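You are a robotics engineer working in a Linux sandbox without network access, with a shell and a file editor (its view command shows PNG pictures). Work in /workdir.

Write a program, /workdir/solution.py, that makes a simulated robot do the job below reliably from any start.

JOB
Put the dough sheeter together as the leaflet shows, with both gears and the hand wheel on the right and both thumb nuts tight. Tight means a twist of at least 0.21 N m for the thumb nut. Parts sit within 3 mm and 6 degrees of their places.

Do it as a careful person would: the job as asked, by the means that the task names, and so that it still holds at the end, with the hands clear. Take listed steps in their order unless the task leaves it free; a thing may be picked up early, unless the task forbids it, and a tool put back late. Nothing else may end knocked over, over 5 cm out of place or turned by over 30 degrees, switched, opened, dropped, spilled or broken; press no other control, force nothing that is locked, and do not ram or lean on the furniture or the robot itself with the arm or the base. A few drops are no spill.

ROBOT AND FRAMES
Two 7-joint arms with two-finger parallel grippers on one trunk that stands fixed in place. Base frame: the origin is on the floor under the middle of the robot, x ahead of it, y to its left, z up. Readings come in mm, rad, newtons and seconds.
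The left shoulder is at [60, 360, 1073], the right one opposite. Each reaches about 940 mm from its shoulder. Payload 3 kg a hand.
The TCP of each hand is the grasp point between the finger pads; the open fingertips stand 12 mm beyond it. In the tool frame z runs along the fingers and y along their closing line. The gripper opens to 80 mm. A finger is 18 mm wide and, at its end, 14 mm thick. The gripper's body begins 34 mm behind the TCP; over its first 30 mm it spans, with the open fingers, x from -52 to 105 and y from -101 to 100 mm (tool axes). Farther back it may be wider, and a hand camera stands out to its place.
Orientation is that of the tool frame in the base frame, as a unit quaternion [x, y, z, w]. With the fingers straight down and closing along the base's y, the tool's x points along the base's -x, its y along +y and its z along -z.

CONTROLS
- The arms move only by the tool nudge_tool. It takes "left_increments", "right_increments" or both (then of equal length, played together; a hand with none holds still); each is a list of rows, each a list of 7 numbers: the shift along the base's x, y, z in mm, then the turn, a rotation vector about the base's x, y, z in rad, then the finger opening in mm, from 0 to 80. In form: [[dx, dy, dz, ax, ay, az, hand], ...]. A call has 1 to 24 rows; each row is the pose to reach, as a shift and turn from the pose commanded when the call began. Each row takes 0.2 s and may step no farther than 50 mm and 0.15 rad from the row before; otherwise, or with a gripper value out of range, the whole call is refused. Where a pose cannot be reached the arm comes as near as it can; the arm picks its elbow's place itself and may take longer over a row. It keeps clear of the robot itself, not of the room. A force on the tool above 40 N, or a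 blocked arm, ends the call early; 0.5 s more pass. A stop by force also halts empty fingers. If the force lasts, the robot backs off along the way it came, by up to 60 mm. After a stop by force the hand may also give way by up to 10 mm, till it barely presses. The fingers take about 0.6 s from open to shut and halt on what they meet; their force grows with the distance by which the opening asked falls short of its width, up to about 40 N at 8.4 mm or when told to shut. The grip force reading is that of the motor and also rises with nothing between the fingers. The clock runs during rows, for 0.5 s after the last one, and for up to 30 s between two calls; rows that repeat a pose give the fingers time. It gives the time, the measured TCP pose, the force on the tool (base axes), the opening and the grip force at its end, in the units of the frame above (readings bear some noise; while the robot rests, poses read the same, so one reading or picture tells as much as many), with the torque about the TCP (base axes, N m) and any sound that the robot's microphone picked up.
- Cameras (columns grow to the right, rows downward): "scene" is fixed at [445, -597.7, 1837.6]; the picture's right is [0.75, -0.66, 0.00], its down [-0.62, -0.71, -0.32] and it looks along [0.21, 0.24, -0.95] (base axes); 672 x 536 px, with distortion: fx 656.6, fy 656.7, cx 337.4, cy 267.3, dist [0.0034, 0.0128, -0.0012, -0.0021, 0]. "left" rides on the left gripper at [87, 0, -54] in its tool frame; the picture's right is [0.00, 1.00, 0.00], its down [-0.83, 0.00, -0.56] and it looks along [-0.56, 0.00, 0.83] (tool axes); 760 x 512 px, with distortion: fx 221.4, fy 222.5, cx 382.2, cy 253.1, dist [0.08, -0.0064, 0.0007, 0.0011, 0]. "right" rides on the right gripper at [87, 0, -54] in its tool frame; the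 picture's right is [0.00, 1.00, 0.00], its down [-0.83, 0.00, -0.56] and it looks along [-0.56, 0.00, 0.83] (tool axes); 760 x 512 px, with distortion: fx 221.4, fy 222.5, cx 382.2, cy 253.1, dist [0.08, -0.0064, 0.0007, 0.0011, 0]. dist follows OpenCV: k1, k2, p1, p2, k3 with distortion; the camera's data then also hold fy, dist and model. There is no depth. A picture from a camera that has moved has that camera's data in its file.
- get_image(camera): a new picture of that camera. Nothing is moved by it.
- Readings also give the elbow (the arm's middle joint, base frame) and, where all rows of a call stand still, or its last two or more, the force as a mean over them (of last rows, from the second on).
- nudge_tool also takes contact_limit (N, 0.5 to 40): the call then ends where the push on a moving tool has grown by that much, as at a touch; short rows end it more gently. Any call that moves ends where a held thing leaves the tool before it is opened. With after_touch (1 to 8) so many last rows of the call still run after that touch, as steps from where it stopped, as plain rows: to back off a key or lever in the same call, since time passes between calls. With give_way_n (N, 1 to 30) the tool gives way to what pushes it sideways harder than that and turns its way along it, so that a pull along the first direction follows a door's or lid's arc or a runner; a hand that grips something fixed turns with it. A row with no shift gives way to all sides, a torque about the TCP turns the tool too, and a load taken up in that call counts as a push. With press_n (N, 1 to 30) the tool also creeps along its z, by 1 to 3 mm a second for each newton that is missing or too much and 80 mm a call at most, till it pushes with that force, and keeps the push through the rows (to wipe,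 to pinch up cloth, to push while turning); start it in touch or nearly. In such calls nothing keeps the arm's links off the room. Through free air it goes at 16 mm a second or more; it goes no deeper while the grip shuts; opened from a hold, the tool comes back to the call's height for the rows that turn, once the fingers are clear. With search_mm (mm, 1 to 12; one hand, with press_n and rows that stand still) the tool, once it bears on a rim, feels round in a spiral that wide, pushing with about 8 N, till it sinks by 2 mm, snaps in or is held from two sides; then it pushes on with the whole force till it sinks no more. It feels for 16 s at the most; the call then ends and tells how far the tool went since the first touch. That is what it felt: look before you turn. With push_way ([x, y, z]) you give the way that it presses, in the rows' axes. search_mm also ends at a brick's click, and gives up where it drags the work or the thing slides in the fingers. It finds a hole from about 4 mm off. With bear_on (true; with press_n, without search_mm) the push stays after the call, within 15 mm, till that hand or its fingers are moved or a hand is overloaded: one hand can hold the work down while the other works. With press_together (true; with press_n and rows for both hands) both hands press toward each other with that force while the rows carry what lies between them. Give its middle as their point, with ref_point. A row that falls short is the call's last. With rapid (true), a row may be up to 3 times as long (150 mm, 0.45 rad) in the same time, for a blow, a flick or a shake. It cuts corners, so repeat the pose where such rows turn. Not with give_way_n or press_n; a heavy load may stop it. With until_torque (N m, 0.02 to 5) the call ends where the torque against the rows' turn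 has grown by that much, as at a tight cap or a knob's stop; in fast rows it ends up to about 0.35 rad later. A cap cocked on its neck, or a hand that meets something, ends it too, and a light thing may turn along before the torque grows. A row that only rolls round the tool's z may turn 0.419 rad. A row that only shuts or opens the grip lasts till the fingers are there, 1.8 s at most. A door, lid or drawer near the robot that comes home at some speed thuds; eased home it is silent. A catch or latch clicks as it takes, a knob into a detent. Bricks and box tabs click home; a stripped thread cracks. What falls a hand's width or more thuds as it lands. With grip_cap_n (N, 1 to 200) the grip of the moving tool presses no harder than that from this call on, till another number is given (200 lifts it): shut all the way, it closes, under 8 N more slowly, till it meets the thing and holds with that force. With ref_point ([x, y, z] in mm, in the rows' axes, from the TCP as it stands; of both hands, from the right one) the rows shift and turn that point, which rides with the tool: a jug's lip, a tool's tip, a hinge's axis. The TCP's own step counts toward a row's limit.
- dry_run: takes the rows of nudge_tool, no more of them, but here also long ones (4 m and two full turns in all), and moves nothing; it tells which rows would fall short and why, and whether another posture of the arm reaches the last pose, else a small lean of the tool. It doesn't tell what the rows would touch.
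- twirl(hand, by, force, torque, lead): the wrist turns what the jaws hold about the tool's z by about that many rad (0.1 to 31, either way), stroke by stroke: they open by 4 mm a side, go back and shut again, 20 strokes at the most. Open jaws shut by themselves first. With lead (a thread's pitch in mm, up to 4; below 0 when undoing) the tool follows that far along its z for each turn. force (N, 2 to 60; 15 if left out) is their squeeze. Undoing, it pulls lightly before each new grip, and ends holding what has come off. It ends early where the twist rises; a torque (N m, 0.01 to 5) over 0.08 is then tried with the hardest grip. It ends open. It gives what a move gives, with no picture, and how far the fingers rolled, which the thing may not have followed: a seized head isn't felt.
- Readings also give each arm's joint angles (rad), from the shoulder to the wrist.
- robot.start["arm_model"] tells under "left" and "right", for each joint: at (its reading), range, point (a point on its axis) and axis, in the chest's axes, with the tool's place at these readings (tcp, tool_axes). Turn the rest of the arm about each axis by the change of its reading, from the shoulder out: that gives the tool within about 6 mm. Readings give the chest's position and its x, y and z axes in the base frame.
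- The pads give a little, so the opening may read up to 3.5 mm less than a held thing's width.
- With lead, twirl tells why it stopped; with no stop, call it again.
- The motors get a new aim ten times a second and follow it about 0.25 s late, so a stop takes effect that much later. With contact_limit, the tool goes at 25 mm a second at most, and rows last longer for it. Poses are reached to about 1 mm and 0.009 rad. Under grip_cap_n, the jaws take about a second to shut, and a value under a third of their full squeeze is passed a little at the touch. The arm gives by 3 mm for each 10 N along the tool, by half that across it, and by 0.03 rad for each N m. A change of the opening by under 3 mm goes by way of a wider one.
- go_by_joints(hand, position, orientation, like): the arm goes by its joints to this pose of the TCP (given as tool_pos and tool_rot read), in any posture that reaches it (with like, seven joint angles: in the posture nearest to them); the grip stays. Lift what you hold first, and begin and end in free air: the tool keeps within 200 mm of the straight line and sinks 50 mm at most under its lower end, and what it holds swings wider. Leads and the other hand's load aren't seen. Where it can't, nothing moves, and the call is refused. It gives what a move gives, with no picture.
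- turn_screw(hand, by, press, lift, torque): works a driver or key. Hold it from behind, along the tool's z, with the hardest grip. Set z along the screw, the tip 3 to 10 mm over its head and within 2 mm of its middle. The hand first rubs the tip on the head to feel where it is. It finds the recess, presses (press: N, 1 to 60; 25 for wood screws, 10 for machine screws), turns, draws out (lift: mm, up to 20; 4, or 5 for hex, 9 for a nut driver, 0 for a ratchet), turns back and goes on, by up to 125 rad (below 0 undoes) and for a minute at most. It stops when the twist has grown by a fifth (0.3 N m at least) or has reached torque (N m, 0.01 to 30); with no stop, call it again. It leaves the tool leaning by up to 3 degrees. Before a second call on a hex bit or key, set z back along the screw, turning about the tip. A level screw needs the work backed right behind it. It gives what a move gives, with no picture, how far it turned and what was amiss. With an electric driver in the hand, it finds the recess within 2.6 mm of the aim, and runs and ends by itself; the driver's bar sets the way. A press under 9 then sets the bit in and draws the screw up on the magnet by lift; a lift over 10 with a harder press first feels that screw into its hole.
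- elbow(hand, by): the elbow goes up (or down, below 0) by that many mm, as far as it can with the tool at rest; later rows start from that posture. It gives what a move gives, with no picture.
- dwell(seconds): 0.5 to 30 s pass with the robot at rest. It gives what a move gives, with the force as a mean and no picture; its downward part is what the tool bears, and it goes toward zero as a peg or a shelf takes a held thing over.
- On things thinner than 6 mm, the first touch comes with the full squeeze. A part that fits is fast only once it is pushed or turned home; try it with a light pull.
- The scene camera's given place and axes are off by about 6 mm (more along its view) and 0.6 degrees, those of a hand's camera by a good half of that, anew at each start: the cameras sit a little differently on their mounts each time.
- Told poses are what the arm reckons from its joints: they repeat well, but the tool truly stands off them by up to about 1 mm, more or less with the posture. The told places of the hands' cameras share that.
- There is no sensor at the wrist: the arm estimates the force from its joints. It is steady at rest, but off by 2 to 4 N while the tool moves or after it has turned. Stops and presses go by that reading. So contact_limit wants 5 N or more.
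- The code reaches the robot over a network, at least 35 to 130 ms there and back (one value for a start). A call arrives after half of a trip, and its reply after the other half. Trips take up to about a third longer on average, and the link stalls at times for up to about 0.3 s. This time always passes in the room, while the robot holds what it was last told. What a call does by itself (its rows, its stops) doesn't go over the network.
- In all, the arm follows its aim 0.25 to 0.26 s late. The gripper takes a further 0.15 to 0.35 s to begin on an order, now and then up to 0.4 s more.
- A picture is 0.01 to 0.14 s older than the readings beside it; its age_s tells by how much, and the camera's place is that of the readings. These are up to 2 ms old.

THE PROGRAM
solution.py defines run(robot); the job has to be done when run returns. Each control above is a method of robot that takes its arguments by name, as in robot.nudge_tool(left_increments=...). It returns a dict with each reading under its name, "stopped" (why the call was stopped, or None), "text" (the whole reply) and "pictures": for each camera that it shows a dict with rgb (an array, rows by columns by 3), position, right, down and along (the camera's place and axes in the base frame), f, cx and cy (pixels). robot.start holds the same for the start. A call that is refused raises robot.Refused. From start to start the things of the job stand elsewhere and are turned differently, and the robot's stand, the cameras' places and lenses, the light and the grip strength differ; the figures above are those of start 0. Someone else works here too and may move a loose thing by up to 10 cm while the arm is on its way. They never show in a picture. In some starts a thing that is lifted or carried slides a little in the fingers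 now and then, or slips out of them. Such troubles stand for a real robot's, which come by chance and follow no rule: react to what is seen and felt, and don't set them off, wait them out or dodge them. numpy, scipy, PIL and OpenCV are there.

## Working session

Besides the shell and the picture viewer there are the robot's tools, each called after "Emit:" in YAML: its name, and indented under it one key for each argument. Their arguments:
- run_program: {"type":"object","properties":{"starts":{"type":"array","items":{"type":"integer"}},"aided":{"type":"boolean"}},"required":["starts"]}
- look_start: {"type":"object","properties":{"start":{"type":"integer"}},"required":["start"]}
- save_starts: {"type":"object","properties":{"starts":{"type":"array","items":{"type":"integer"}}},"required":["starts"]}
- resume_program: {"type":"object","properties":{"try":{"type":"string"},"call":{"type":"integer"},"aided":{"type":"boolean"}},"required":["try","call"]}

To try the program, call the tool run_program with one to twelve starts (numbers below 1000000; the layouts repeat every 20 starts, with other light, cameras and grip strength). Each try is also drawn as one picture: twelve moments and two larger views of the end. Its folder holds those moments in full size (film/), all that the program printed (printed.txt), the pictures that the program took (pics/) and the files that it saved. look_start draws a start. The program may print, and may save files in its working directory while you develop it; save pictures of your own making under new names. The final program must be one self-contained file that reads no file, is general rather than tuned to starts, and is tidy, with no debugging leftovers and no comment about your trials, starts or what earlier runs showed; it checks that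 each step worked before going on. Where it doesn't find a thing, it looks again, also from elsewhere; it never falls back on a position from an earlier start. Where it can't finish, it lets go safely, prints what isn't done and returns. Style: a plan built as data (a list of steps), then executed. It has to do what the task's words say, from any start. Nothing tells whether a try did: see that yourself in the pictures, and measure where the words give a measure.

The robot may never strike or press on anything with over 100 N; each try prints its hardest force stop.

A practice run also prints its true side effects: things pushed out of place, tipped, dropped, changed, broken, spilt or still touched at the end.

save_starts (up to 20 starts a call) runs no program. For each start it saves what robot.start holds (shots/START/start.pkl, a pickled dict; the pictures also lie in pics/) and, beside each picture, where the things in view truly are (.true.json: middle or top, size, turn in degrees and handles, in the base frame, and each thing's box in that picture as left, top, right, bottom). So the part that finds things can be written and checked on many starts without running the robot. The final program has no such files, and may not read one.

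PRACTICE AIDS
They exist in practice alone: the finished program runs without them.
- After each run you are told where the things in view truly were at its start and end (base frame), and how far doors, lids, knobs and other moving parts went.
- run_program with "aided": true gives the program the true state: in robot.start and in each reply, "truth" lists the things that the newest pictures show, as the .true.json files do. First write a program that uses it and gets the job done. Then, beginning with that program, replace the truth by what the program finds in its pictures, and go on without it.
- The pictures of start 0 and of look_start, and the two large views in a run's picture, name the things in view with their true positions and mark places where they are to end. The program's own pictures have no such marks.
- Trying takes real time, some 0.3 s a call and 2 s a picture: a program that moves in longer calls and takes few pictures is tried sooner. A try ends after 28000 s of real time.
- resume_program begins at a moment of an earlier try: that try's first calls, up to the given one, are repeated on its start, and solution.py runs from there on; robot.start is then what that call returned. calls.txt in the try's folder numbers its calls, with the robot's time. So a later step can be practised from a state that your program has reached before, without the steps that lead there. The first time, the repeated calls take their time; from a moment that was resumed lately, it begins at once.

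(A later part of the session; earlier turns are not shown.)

```bash
cd /workdir; ls; ls src dev runs shots
```

```text
dev
pics
runs
shots
solution.py
src
start0
dev:
base0.py
cal2.pkl
cam0.py
fit0.py
hand2.pkl
lib.py
shots2.pkl

runs:
002_start1
003_start2
004_start2
005_start2
006_start2
007_start2

shots:
0
1
10
11
12
13
14
15
16
17
18
19
2
3
4
5
6
7
8
9

src:
10_head.py
20_shapes.py
30_vision.py
40_arm.py
```

```bash
cd /workdir; cat src/10_head.py src/20_shapes.py
```

```text
"""Puts the dough sheeter together as its leaflet shows.

Lengths are in mm. A pose is a 4 x 4 matrix. The frame's own x points to its right (the gear
side) and its y to its back, as seen from the feed plate.
"""
import itertools
from collections import namedtuple

import cv2
import numpy as np
from scipy.spatial import ConvexHull
from scipy.spatial.transform import Rotation


class Trouble(Exception):
    """A step did not go as it should."""


# ---------------------------------------------------------------- poses

def shift(x=0.0, y=0.0, z=0.0):
    pose = np.eye(4)
    pose[:3, 3] = x, y, z
    return pose


def spin(vector):
    pose = np.eye(4)
    pose[:3, :3] = cv2.Rodrigues(np.array(vector, float))[0]
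    return pose


def turn(axis, degrees):
    return spin(np.eye(3)["xyz".index(axis)] * np.radians(degrees))


def inverse(pose):
    back = np.eye(4)
    back[:3, :3] = pose[:3, :3].T
    back[:3, 3] = -pose[:3, 3] @ pose[:3, :3]
    return back


def apply(pose, points):
    return np.asarray(points, float) @ pose[:3, :3].T + pose[:3, 3]


def step_between(start, end):
    """Shift and rotation vector, in base axes, that lead from one pose to the other."""
    rotation = Rotation.from_matrix(end[:3, :3] @ start[:3, :3].T)
    return np.concatenate([end[:3, 3] - start[:3, 3], rotation.as_rotvec()])


def stepped(pose, step):
    moved = spin(step[3:]) @ pose
    moved[:3, 3] = pose[:3, 3] + step[:3]
    return moved


def length(vectors):
    return np.sqrt(np.sum(np.square(vectors), axis=-1))


def unit(vectors):
    return vectors / (length(vectors)[..., None] + 1e-12)


def gap(start, end):
    """Distance (mm) and angle (degrees) between two poses."""
    step = step_between(start, end)
    return length(step[:3]), np.degrees(length(step[3:]))


DOWN = turn("y", 180)


# ---------------------------------------------------------------- shapes

class Shape:
    """A rigid thing: convex solids that hide and collide, and the edges that a camera sees."""

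    def __init__(self, name, tint, spacing):
        self.name, self.tint, self.spacing = name, tint, spacing
        self.solids, self.rods = [], []
        self.points, self.tangents, self.skin = (np.zeros((0, 3)),) * 3
        self.lies = [np.eye(4)]
        self.yaws = range(0, 180, 12)
        self.twins = [np.eye(4), turn("z", 180)]

    def solid(self, corners, tint=None):
        corners = np.array(corners, float)
        hull = ConvexHull(corners)
        self.solids.append((corners, np.unique(hull.equations.round(4), axis=0), tint or self.tint))
        pitch, skin = 1.5 * self.spacing, [corners]
        for a, b, c in corners[hull.simplices]:
            shares = np.linspace(0, 1, int(max(length(b - a), length(c - b)) / pitch) + 2)
            u, v = (grid.reshape(-1, 1) for grid in np.meshgrid(shares, shares))
            skin.append(a + u * (b - a + v * (c - b)))
        skin = np.concatenate(skin)
        spread = np.unique((skin / pitch).round(), axis=0, return_index=True)[1]
        self.skin = np.concatenate([self.skin, corners, skin[spread]])

    def shares(self, extent):
        count = max(1, int(extent / self.spacing))
        return (np.arange(count)[:, None] + 0.5) / count

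    def edge(self, points, tangents):
        self.points = np.concatenate([self.points, points])
        self.tangents = np.concatenate([self.tangents, np.broadcast_to(tangents, points.shape)])

    def path(self, *corners):
        corners = np.array(corners, float)
        for a, b in zip(corners, corners[1:]):
            self.edge(a + self.shares(length(b - a)) * (b - a), unit(b - a))

    def ring(self, centre, axis, radius, first=0, sweep=360):
        u, v = np.roll(np.eye(3), -axis, 0)[1:]
        arc = np.radians(sweep) * max(radius, 4 * self.spacing)
        angles = np.radians(first + sweep * self.shares(arc))
        cos, sin = np.cos(angles), np.sin(angles)
        self.edge(centre + radius * (cos * u + sin * v), cos * v - sin * u)

    def block(self, xs, ys, zs):
        self.solid(list(itertools.product(xs, ys, zs)))

    def box(self, xs, ys, zs):
        self.block(xs, ys, zs)
        rim = [(xs[i], ys[j]) for i, j in ((0, 0), (1, 0), (1, 1), (0, 1), (0, 0))]
        for z in zs:
            self.path(*[(x, y, z) for x, y in rim])
        for x, y in rim[1:]:
            self.path((x, y, zs[0]), (x, y, zs[1]))

    def rod(self, foot, axis, extent, radius, rims=(0, 1), tint=None):
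        along, u, v = np.roll(np.eye(3), -axis, 0)
        ends = np.array([foot, foot + along * extent])
        angles = np.linspace(0, 2 * np.pi, 20, endpoint=False)[:, None]
        self.solid(np.concatenate(ends[:, None] + radius * (np.cos(angles) * u + np.sin(angles) * v)), tint)
        self.rods.append((foot + self.shares(extent) * extent * along, along, radius))
        for end in rims:
            self.ring(ends[end], axis, radius)

    def outline(self, eye):
        """Points and tangents of all edges, with the sides of round parts as the eye sees them."""
        points, tangents = [self.points], [self.tangents]
        for centres, along, radius in self.rods:
            toward = eye - centres[0] - along * ((eye - centres[0]) @ along)
            cos = min(radius / length(toward), 1)
            aside = np.sqrt(1 - cos ** 2) * np.cross(along, unit(toward))
            points += [centres + radius * (cos * unit(toward) + side * aside) for side in BOTH]
            tangents.append(np.tile(along, (2 * len(centres), 1)))
        return np.concatenate(points), np.concatenate(tangents)

    def hides(self, points, eye, swell=-0.2):
        """Which points lie behind the shape for this eye."""
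        hidden = np.zeros(len(points), bool)
        for _, planes, _ in self.solids:
            start = points @ planes[:, :3].T + planes[:, 3] - swell
            rise = (eye - points) @ planes[:, :3].T + 1e-9
            crossing = -start / rise
            enters = np.where(rise < 0, crossing, 0).max(1, initial=0)
            hidden |= enters < np.where(rise >= 0, crossing, 1).min(1, initial=1)
        return hidden


BOTH = (-1, 1)
WALL_X, SLOT_Y, STUD_Y, PIN_Y, FEED_Y = 90, 35, 7, 63, -45
BASE_TOP, SLOT_FOOT, FEED_TOP, POST_TOP, STUD_TOP = 15.5, 49.5, 82.5, 131, 161


def frame_shape():
    shape = Shape("sheeter frame", "red", 4)
    shape.yaws = range(0, 360, 10)
    shape.box((-112.5, 112.5), (-84.4, 84.4), (0, BASE_TOP))
    for side in BOTH:
        faces = [side * WALL_X - 6.7, side * WALL_X + 6.7]
        for end in BOTH:
            profile = [(SLOT_Y + end * y, z) for y, z in (
                (45.7, BASE_TOP), (41.85, POST_TOP - 0.2), (14.5, POST_TOP - 0.2), (12.75, POST_TOP - 3.5),
                (12.75, SLOT_FOOT), (12.75, BASE_TOP))]
            shape.solid([(x, y, z) for x in faces for y, z in profile])
            for y, z in profile[:5]:
                shape.path(*[(x, y, z) for x in faces])
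            for x in faces:
                shape.path((x, SLOT_Y, BASE_TOP), *[(x, y, z) for y, z in profile[:5]], (x, SLOT_Y, SLOT_FOOT))
        shape.block(faces, (SLOT_Y - 14, SLOT_Y + 14), (BASE_TOP, SLOT_FOOT))
        shape.box((side * 45.5, side * 58.5), (-72.3, -17.7), (BASE_TOP, FEED_TOP))
        shape.block((-70, 70), (SLOT_Y + side * 31, SLOT_Y + side * 34), (BASE_TOP, BASE_TOP + 5))
        shape.rod((side * WALL_X, STUD_Y, POST_TOP), 2, 29.5, 4, (0,), "steel")
        shape.rod((side * WALL_X, PIN_Y, POST_TOP), 2, 10, 4, (0,), "steel")
        shape.rod((side * WALL_X, PIN_Y, POST_TOP + 13), 2, 1, 2.4, (), "steel")
        shape.rod((side * 52, FEED_Y, FEED_TOP), 2, 6, 4, (0,), "steel")
        shape.rod((side * 52, FEED_Y, FEED_TOP + 10.4), 2, 1, 2.1, (), "steel")
    return shape


def bearing_shape(tint, height, seat_below, seat_above):
    shape = Shape(tint + " bearing", tint, 1.6)
    seat = 6.35
    shape.block((-11.45, 11.45), (-12, 12), (seat * seat_below, height - seat * seat_above))
    for side in BOTH:
        shape.block((-11.45, 11.45), (side * seat, side * 12), (0, height))
        for z, notched, first in ((0.1, seat_below, 0), (height - 0.2, seat_above, 180)):
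            rim = [(0, 12), (7.65, 12), (7.65, 17.85), (11.45, 17.85), (11.45, seat * notched)]
            if notched:
                shape.ring((side * 11.45, 0, z), 0, seat, first, 180)
            for end in BOTH:
                shape.path(*[(side * x, end * y, z) for x, y in rim + [(0, seat)] * notched])
        for end in BOTH:
            shape.block((side * 7.65, side * 11.45), (end * 11, end * 17.85), (0, height))
            for x, y in rim[1:4]:
                shape.path((side * x, end * y, 0), (side * x, end * y, height))
    return shape


def roller_shape(name, with_wheel):
    shape = Shape(name, "steel", 3)
    shape.yaws = range(0, 360, 6)
    shape.twins = [turn("x", roll) for roll in (0, 10, -10, 20, -20)]
    shape.lies = [shift(z=46), shift(z=27) @ turn("y", -5.2) if with_wheel else shift(z=20.3)]
    shape.rod((-76.8, 0, 0), 0, 153.6, 20)
    shape.rod((-105, 0, 0), 0, 28.2, 6, (0,))
    shape.rod((76.8, 0, 0), 0, 29, 6, ())
    shape.rod((105.8, 0, 0), 0, 9.4, 20.3, tint="brass")
    if with_wheel:
        shape.rod((122, 0, 0), 0, 9, 37.8, tint="black")
        shape.skin = np.concatenate([shape.skin, shape.solids[-1][0] + (31, 0, 0)])
    return shape


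def tray_shape():
    shape = Shape("flour tray", "steel", 3)
    shape.block((-73, 73), (-27, 27), (0, 2))
    for side in BOTH:
        shape.block((side * 73, side * 74.6), (-27, 27), (0, 19.8))
        shape.block((-73, 73), (side * 27, side * 28.6), (0, 19.8))
        shape.path((side * 74.6, -23, 19.8), (side * 74.6, 23, 19.8))
        shape.path((-69, side * 28.6, 19.8), (69, side * 28.6, 19.8))
    return shape


def bar_shape():
    shape = Shape("cap bar", "steel", 2)
    shape.box((-10.9, 10.9), (-41.9, 41.9), (0, 9.9))
    for end in BOTH:
        shape.ring((0, end * 28, 9.9), 2, 4.65)
    return shape


def nut_shape():
    shape = Shape("thumb nut", "brass", 1.5)
    shape.yaws = [0]
    shape.twins = [turn("z", yaw) for yaw in range(0, 360, 30)]
    shape.rod((0, 0, 4), 2, 9.8, 14.7)
    shape.ring((0, 0, 13.8), 2, 4.65)
    return shape


def plate_shape():
    shape = Shape("feed plate", "steel", 3)
    shape.yaws = range(0, 180, 6)
    shape.block((-76, 76), (-52, 52), (0, 3.5))
    for side in BOTH:
        shape.box((side * 73, side * 75.9), (-52, 52), (3.5, 19.9))
        shape.path((-73, side * 52, 3.5), (73, side * 52, 3.5))
        shape.ring((side * 52, 0, 3.5), 2, 4.55)
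    return shape


def leaflet_shape():
    shape = Shape("leaflet", "paper", 8)
    shape.yaws = range(-120, -59, 3)
    corners = [(-210, 146, 265), (-210, 0, 1), (210, 0, 1), (210, 146, 265)]
    shape.solid(corners + [(x, y + 3, z - 1) for x, y, z in corners])
    shape.path(*corners)
    return shape


def plain_box(name, tint, width, depth, height):
    shape = Shape(name, tint, 7)
    shape.box((-width / 2, width / 2), (-depth / 2, depth / 2), (0, height))
    return shape


def finger_shape():
    """One finger in the tool's axes, with its pad at y = 0."""
    shape = Shape("finger", "black", 20)
    shape.block((-9, 9), (0, 14), (-6, 11))
    shape.solid([(x, y, z) for x in (-11, 11)
                 for y, z in ((7, -4), (15, -4), (27, -22), (27, -36), (9, -36))])
    shape.block((-20, 21), (-50, 110), (-100, -33))
    return shape


FRAME, TRAY, BAR, NUT, PLATE = frame_shape(), tray_shape(), bar_shape(), nut_shape(), plate_shape()
BRASS = bearing_shape("brass", 18, False, True)
WHITE = bearing_shape("white", 41, True, True)
BLACK = bearing_shape("black", 21, True, False)
WHEEL_ROLLER, PLAIN_ROLLER = roller_shape("wheel roller", True), roller_shape("plain roller", False)
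LEAFLET, FINGER = leaflet_shape(), finger_shape()
BAG, REST = plain_box("semolina bag", "yellow", 95, 70, 150), plain_box("roller rest", "wood", 200, 150, 48)


class Thing:
    """A shape at a pose. The score tells how well the pictures bear it out."""

    def __init__(self, shape, pose, score=0.0):
        self.shape, self.pose, self.score = shape, pose, score

    def skin(self):
        return apply(self.pose, self.shape.skin)

    def hides(self, points, eye, swell):
        back = inverse(self.pose)
        return self.shape.hides(apply(back, points), apply(back, eye), swell)
```

```bash
cd /workdir; cat src/30_vision.py src/40_arm.py dev/lib.py; cat dev/fit0.py
```

```text
# ---------------------------------------------------------------- pictures

TABLE_Z, TABLE_DEPTH, TABLE_WIDTH = 740.0, 675.0, 1080.0
Table = namedtuple("Table", "front back right left")
MOUNT = np.array([[0, -0.8271, -0.5621, 86.9], [1, 0, 0, 0], [0, -0.5621, 0.8271, -53.3], [0, 0, 0, 1]])


def ramp(values, none, full):
    return np.clip((values - none) / (full - none), 0, 1)


def sample(image, pixels, method=cv2.INTER_LINEAR):
    pixels = np.clip(pixels, -99, 9999).astype(np.float32)
    return cv2.remap(image, pixels[..., 0], pixels[..., 1], method, borderMode=cv2.BORDER_REPLICATE)


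def table_grid(xs, ys, z=TABLE_Z):
    return np.stack(np.meshgrid(xs, ys, [z], indexing="ij"), -1)[:, :, 0]


class Picture:
    """An image with its camera. That of a hand knows where the fingers block the view."""

    def __init__(self, data, opening=None):
        self.rgb = np.asarray(data["rgb"])
        self.focal = np.array([data["f"], data.get("fy", data["f"])])
        self.centre = np.array([data["cx"], data["cy"]])
        self.lens = np.array(data.get("dist", np.zeros(5)), float)
        self.told = shift(*data["position"])
        self.told[:3, :3] = Rotation.from_matrix(
            np.column_stack([data["right"], data["down"], data["along"]])).as_matrix()
        self.tool = self.told @ inverse(MOUNT)
        self.fingers = [] if opening is None else [
            Thing(FINGER, self.tool @ turn("z", yaw) @ shift(y=opening / 2)) for yaw in (0, 180)]
        tone = np.sqrt(self.rgb.astype(np.float32) + 4) * 16
        self.tone = cv2.GaussianBlur(tone, (0, 0), 0.8)
        self.grain = max(1.5, float(np.median(length(np.diff(self.tone[::4], axis=1)))))
        self.correct(np.eye(4))

    def correct(self, offset):
        """Puts the camera where it truly sits, given its offset from the told pose."""
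        self.pose = self.told @ offset
        self.eye = self.pose[:3, 3]

    def project(self, points, pose=None):
        pose = self.pose if pose is None else pose
        local = (points - pose[:3, 3]) @ pose[:3, :3]
        depth = np.maximum(local[..., 2], length(local[..., :2]) / 2.5 + 1e-6)
        x, y = local[..., 0] / depth, local[..., 1] / depth
        k1, k2, p1, p2, k3 = self.lens
        r2 = x * x + y * y
        gain = 1 + r2 * (k1 + r2 * (k2 + r2 * k3)) + 2 * (p1 * y + p2 * x)
        return np.stack([x * gain + p2 * r2, y * gain + p1 * r2], -1) * self.focal + self.centre

    def shows(self, points, blockers=()):
        pixels = self.project(points)
        seen = ((pixels > 3) & (pixels < np.array(self.rgb.shape[1::-1]) - 4)).all(-1)
        for blocker in [*self.fingers, *blockers]:
            seen[seen] = ~blocker.hides(points[seen], self.eye, 1.0 if blocker.shape is FINGER else -0.2)
        return seen

    def colours(self):
        """Per pixel: log red/green, log green/blue and log green."""
        logs = np.log(cv2.GaussianBlur(self.rgb.astype(np.float32), (0, 0), 0.9) + 4)
        return np.dstack([logs[..., 0] - logs[..., 1], logs[..., 1] - logs[..., 2], logs[..., 1]])

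    def open_view(self):
        """1 at the pixels that show the room, 0 at the hand and the picture's rim."""
        view = np.zeros(self.rgb.shape[:2], np.uint8)
        view[1:-1, 1:-1] = 1
        for finger in self.fingers:
            for corners, _, _ in FINGER.solids[:2]:
                pixels = self.project(apply(finger.pose, corners)).astype(np.int32)
                cv2.fillConvexPoly(view, cv2.convexHull(pixels), 0)
                cv2.polylines(view, [cv2.convexHull(pixels)], True, 0, 14)
            view[430:] = 0
        return view

    def colours_at(self, points):
        """The colours seen toward a grid of points, and which of those are in view."""
        pixels = self.project(points)
        return sample(self.colours(), pixels), sample(self.open_view(), pixels, cv2.INTER_NEAREST) > 0


def wood_colour(colours):
    """The colour of the table top among colours that mostly are of it."""
    wood = np.array([0.26, 0.44, 4.5])
    for spread in (0.15, 0.1, 0.07, 0.07):
        alike = (abs(colours - wood) < (spread, 1.3 * spread, 1.0)).all(-1)
        if alike.sum() > 50:
            wood = np.median(colours[alike], 0)
    return wood


def find_table(pictures):
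    """The rectangle of the table's size that holds the most wood."""
    pitch = 5
    xs, ys = np.arange(100, 1300, pitch), np.arange(-1000, 800, pitch)
    grid = table_grid(xs, ys)
    ahead = (abs(grid[..., 0] - 620) < 200) & (abs(grid[..., 1]) < 400)
    votes = np.zeros(grid.shape[:2], np.float32)
    for picture in pictures:
        colours, seen = picture.colours_at(grid)
        colours = colours - wood_colour(colours[seen & ahead])
        wooden = (abs(colours[..., 0] - 0.01) < 0.055) & (abs(colours[..., 1] - 0.03) < 0.13)
        votes += seen * np.where(wooden & (colours[..., 2] > -0.6), 1.0, -0.5)
    window = np.ones((int(TABLE_DEPTH / pitch), int(TABLE_WIDTH / pitch)), np.float32)
    column, row = cv2.minMaxLoc(cv2.matchTemplate(votes, window, cv2.TM_CCORR))[3]
    return Table(xs[row], xs[row] + TABLE_DEPTH, ys[column], ys[column] + TABLE_WIDTH)


# ---------------------------------------------------------------- arms

class Linkage:
    """Kinematics of one arm, solved for the posture with the elbow up."""

    def __init__(self, start, side):
        model = start["arm_model"][side]
        chest = shift(*start["chest position"])
        chest[:3, :3] = np.array(start["chest axes"]).T
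        self.at = np.array(model["at"])
        self.low, self.high = np.array(model["range"]).T
        self.low[3] = 0.6
        self.points = apply(chest, model["point"])
        self.axes = unit(np.array(model["axis"]) @ chest[:3, :3].T)
        tool = shift(*model["tcp"])
        tool[:3, :3] = Rotation.from_matrix(np.array(model["tool_axes"]).T).as_matrix()
        self.tool = chest @ tool
        self.shoulder = self.points[0]

    def forward(self, angles):
        """The tool's pose, and a point and the axis of every joint."""
        rotation, offset = np.eye(3), np.zeros(3)
        points, axes = np.empty((7, 3)), np.empty((7, 3))
        for i, change in enumerate(angles - self.at):
            points[i], axes[i] = rotation @ self.points[i] + offset, rotation @ self.axes[i]
            rotation = rotation @ cv2.Rodrigues(self.axes[i] * change)[0]
            offset = points[i] - rotation @ self.points[i]
        pose = shift(*offset)
        pose[:3, :3] = rotation
        return pose @ self.tool, points, axes

    def first_guess(self, pose):
        reach = apply(pose, (0, 0, -207)) - self.shoulder
        bearing = np.arctan2(reach[1], reach[0])
        heading = np.arctan2(-pose[0, 1], pose[1, 1])
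        out = np.clip((length(reach[:2]) - 300) / 500, 0, 1)
        return np.array([bearing * self.axes[0, 2], 1.1 * out - 0.2, 0, 2.9 - 1.7 * out, 0, 0.5 + 0.6 * out,
                         (bearing - heading) * (self.axes[6] @ self.tool[:3, 2])])

    def solve(self, pose, guess=None, margin=0.06):
        """Joint angles that reach the pose with room to every stop, or None."""
        if not 200 < length(apply(pose, (0, 0, -207)) - self.shoulder) < 805:
            return None
        angles = self.first_guess(pose) if guess is None else np.array(guess)
        angles[2] = 0
        free, scale = [0, 1, 3, 4, 5, 6], np.array([1, 1, 1, 300, 300, 300])
        for _ in range(25):
            tool, points, axes = self.forward(angles)
            error = step_between(tool, pose) * scale
            if length(error) < 0.1:
                middle = (self.low[6] + self.high[6]) / 2
                angles[6] = (angles[6] - middle + np.pi) % (2 * np.pi) + middle - np.pi
                inside = (angles > self.low + margin).all() and (angles < self.high - margin).all()
                return angles if inside and abs(angles[4]) < 1.5 else None
            slopes = (np.hstack([np.cross(axes, tool[:3, 3] - points), axes]) * scale)[free]
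            change = np.linalg.solve(slopes @ slopes.T + 30 * np.eye(6), slopes @ error)
            angles[free] += change * min(1, 0.4 / abs(change).max())
        return None
import glob,os,pickle,json,sys,time
for _f in sorted(glob.glob('/workdir/src/*.py')): exec(compile(open(_f).read(),_f,'exec'))
np.set_printoptions(suppress=True,precision=2,linewidth=200)
def true_things(i):
    T={}
    for c in ('scene','left','right'):
        for t in json.load(open(f'/workdir/shots/{i%20}/pics/000_{c}.true.json'))['things']: T[(t['name'],tuple(t['centre']))]=t
    return list(T.values())
from cam0 import *
from scipy.spatial import ConvexHull
class Shape:
    def __init__(s,n=None): s.solids=[]; s.P=[]; s.T=[]; s.rods=[]; s.n=n; s.k=0; s.counts=[]
    def cnt(s,n):
        if s.n is not None: n=s.n[len(s.counts)]
        s.counts.append(n); return n
    def solid(s,v):
        if s.n is None:
            e=np.unique(ConvexHull(v).equations.round(5),axis=0); s.solids.append(e)
    def line(s,a,b,gap=3):
        a,b=np.array(a,float),np.array(b,float); L=np.linalg.norm(b-a); n=s.cnt(max(1,int(L/gap)))
        t=(np.arange(n)+.5)/n; s.P.append(a+t[:,None]*(b-a)); s.T.append(np.tile((b-a)/L,(n,1)))
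    def loop(s,pts,gap=3):
        for i in range(len(pts)): s.line(pts[i-1],pts[i],gap)
    def ring(s,c,ax,r,a0=0,a1=360,gap=2):
        u,v=np.eye(3)[(ax+1)%3],np.eye(3)[(ax+2)%3]; n=s.cnt(max(4,int(np.radians(a1-a0)*r/gap))); t=np.radians(a0+(a1-a0)*(np.arange(n)+.5)/n)[:,None]
        s.P.append(np.array(c)+r*(np.cos(t)*u+np.sin(t)*v)); s.T.append(-np.sin(t)*u+np.cos(t)*v)
    def box(s,x,y,z,edges=True,gap=3):
        s.solid([(a,b,c) for a in x for b in y for c in z])
        if edges:
            q=[(x[0],y[0]),(x[1],y[0]),(x[1],y[1]),(x[0],y[1])]
            for c in z: s.loop([(*p,c) for p in q],gap)
            for p in q: s.line((*p,z[0]),(*p,z[1]),gap)
    def rod(s,c,ax,lo,hi,r,rings=(1,1)):
        a=np.array(c,float); b=a.copy(); a[ax]=lo; b[ax]=hi; u,v=np.eye(3)[(ax+1)%3],np.eye(3)[(ax+2)%3]
        t=np.linspace(0,2*np.pi,24,endpoint=False)[:,None]; o=r*(np.cos(t)*u+np.sin(t)*v); s.solid(np.r_[a+o,b+o])
        s.rods.append((a,b,r,s.cnt(max(1,int(abs(hi-lo)/2)))))
        for e,on in zip((a,b),rings):
            if on: s.ring(e,ax,r)
    def points(s,eye):
        P=list(s.P); T=list(s.T)
        for a,b,r,n in s.rods:
            t=(b-a)/np.linalg.norm(b-a); d=eye-a; d=d-t*(d@t); D=np.linalg.norm(d); d/=D; c=min(r/D,1)
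            for sg in (1,-1):
                P.append(a+((np.arange(n)+.5)/n)[:,None]*(b-a)+r*(c*d+sg*np.sqrt(1-c*c)*np.cross(t,d))); T.append(np.tile(t,(n,1)))
        return np.concatenate(P),np.concatenate(T)
    def hidden(s,P,eye):
        h=np.zeros(len(P),bool)
        for e in s.solids:
            a=P@e[:,:3].T+e[:,3]+0.15; b=eye@e[:,:3].T+e[:,3]+0.15; d=b-a; t=-a/np.where(abs(d)<1e-9,1e-9,d)
            h|=np.maximum(np.where(d<0,t,0).max(1),0)<np.minimum(np.where(d>=0,t,1).min(1),1)
        return h
HAND=np.zeros((512,760),np.uint8)
for poly in ([(0,468),(380,445),(760,468),(760,512),(0,512)],[(115,470),(175,392),(262,312),(308,312),(308,380),(255,425),(245,470)]):
    cv2.fillPoly(HAND,[np.array(poly)],1); cv2.fillPoly(HAND,[np.array([(776-x,y) for x,y in poly])],1)
HAND=cv2.dilate(HAND,np.ones((25,25)))
def match(v,W,Tw,vis,w):
    if not hasattr(v,'f'): v.f=cv2.GaussianBlur(np.sqrt(v.rgb.astype(np.float32)+4)*16,(0,0),0.7)
    uv=v.proj(W); t=v.proj(W+0.2*Tw)-uv; t/=np.linalg.norm(t,axis=1)[:,None]+1e-9; n=np.c_[-t[:,1],t[:,0]]
    q=(W-v.c)@v.R; ok=vis&(q[:,2]>10)&(np.hypot(q[:,0],q[:,1])<1.9*q[:,2])&(uv>5).all(1)&(uv[:,0]<754)&(uv[:,1]<506)
    ok[ok]&=HAND[uv[ok,1].astype(int),uv[ok,0].astype(int)]==0
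    i=np.nonzero(ok)[0]
    if len(i)==0: return i,uv[i],n[i],np.zeros(0)
    s=np.arange(-w-1.5,w+1.6,0.5); g=0
    for o in (-1.2,0,1.2):
        p=(uv[i,None]+o*t[i,None]+s[None,:,None]*n[i,None]).astype(np.float32); g=g+cv2.remap(v.f,p[...,0],p[...,1],cv2.INTER_CUBIC)/3
    e=np.linalg.norm(g[:,2:]-g[:,:-2],axis=2); s=s[1:-1]
    pk=(e[:,1:-1]>=e[:,2:])&(e[:,1:-1]>e[:,:-2]); sc=pk*e[:,1:-1]*np.exp(-(s[1:-1]/w)**2); k=sc.argmax(1)+1; r=np.arange(len(i))
    a,b,c=e[r,k-1],e[r,k],e[r,k+1]; d=s[k]+0.25*(a-c)/np.minimum(a-2*b+c,-1e-6); good=sc.max(1)>2.5
    return i[good],(uv[i]+d[:,None]*n[i])[good],n[i][good],np.minimum(b[good]/10,1)
def fit(build,par,views,cal,free_cal=True,fixed=(),ws=(6,4,3,2,1.5,1.5),show=None,jit=0.3):
    names=[k for k in par if k not in fixed]; nv=len(views); cal=np.array(cal,float); nc=len(cal)
    x=np.r_[[par[k] for k in names],cal,np.zeros(6*nv)]; x0=x.copy(); m=len(names)
    sig=np.r_[[10]*m,([5]*3+[.02]*3+[2]*4+[.01]*4)[:nc] if free_cal else [1e-2]*3+[1e-4]*3,([jit]*3+[jit/300]*3)*nv]
    def world(x,n=None):
        p=dict(par); p.update(zip(names,x)); sh=Shape(n); build(sh,type('o',(),p)); R=Rz(p['yaw'])@Rot.from_euler('yx',[p.get('pitch',0),p.get('roll',0)],degrees=True).as_matrix(); o=np.array([p['X'],p['Y'],p['Z']]); out=[]
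        for j,v in enumerate(views):
            c=x[m:m+nc].copy(); c[:6]+=x[m+nc+6*j:m+nc+6+6*j]; v.set(c); eye=(v.c-o)@R; P,T=sh.points(eye)
            out.append((P@R.T+o,T@R.T,None if n else ~sh.hidden(P,eye)))
        return out,sh.counts
    for w in ws:
        W,n=world(x); M=[match(v,*a,w) for v,a in zip(views,W)]
        def res(x):
            W,_=world(x,n); return np.concatenate([((v.proj(a[0][i])-t)*nn).sum(1) for v,a,(i,t,nn,wt) in zip(views,W,M)])
        wt=np.concatenate([a[3] for a in M]); r0=res(x); J=np.stack([(res(x+np.eye(len(x))[k]*sig[k]*1e-3)-r0)/1e-3 for k in range(len(x))],1); d=np.zeros(len(x))
        for it in range(8):
            r=r0+J@d; ww=wt/(1+(r/(w/3))**2)**2
            d=np.linalg.solve(J.T@(J*ww[:,None])+np.eye(len(x)),-J.T@(ww*r0)-(x-x0)/sig)
        x=x+d*sig
    print('n',len(r),'med',np.median(abs(r)).round(3),{k:round(float(a),2) for k,a in zip(names,x)},'cal',x[m:m+nc].round(4),'jit',x[m+nc:].reshape(-1,6).std(0).round(4))
    W,n=world(x)
    if show:
        ims=[]
        for j in show:
            v=views[j]; uv=v.proj(W[j][0][W[j][2]]); uv=uv[(uv>0).all(1)&(uv<[760,512]).all(1)]; c=(uv.min(0)+uv.max(0))/2; h=(uv.max(0)-uv.min(0)).max()/2+8; k=250/h
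            A=np.array([[-k,0,250+k*c[0]],[0,-k,250+k*c[1]]]); im=cv2.warpAffine(v.rgb[:,:,::-1],A,(500,500),flags=cv2.INTER_CUBIC); im=(255*(im/255)**.65).astype(np.uint8)
            for p in uv@A[:,:2].T+A[:,2]: im[int(round(p[1])),int(round(p[0]))]=(255,255,0); cv2.circle(im,(int(round(p[0])),int(round(p[1]))),1,(255,255,0),-1)
            ims.append(im)
        fit.ims+=ims
    return x[m:m+nc]
fit.ims=[]
def save(cols=3):
    ims=fit.ims
    while len(ims)%cols: ims.append(ims[0]*0)
    cv2.imwrite('/tmp/m.png',np.vstack([np.hstack(ims[i:i+cols]) for i in range(0,len(ims),cols)]))
```

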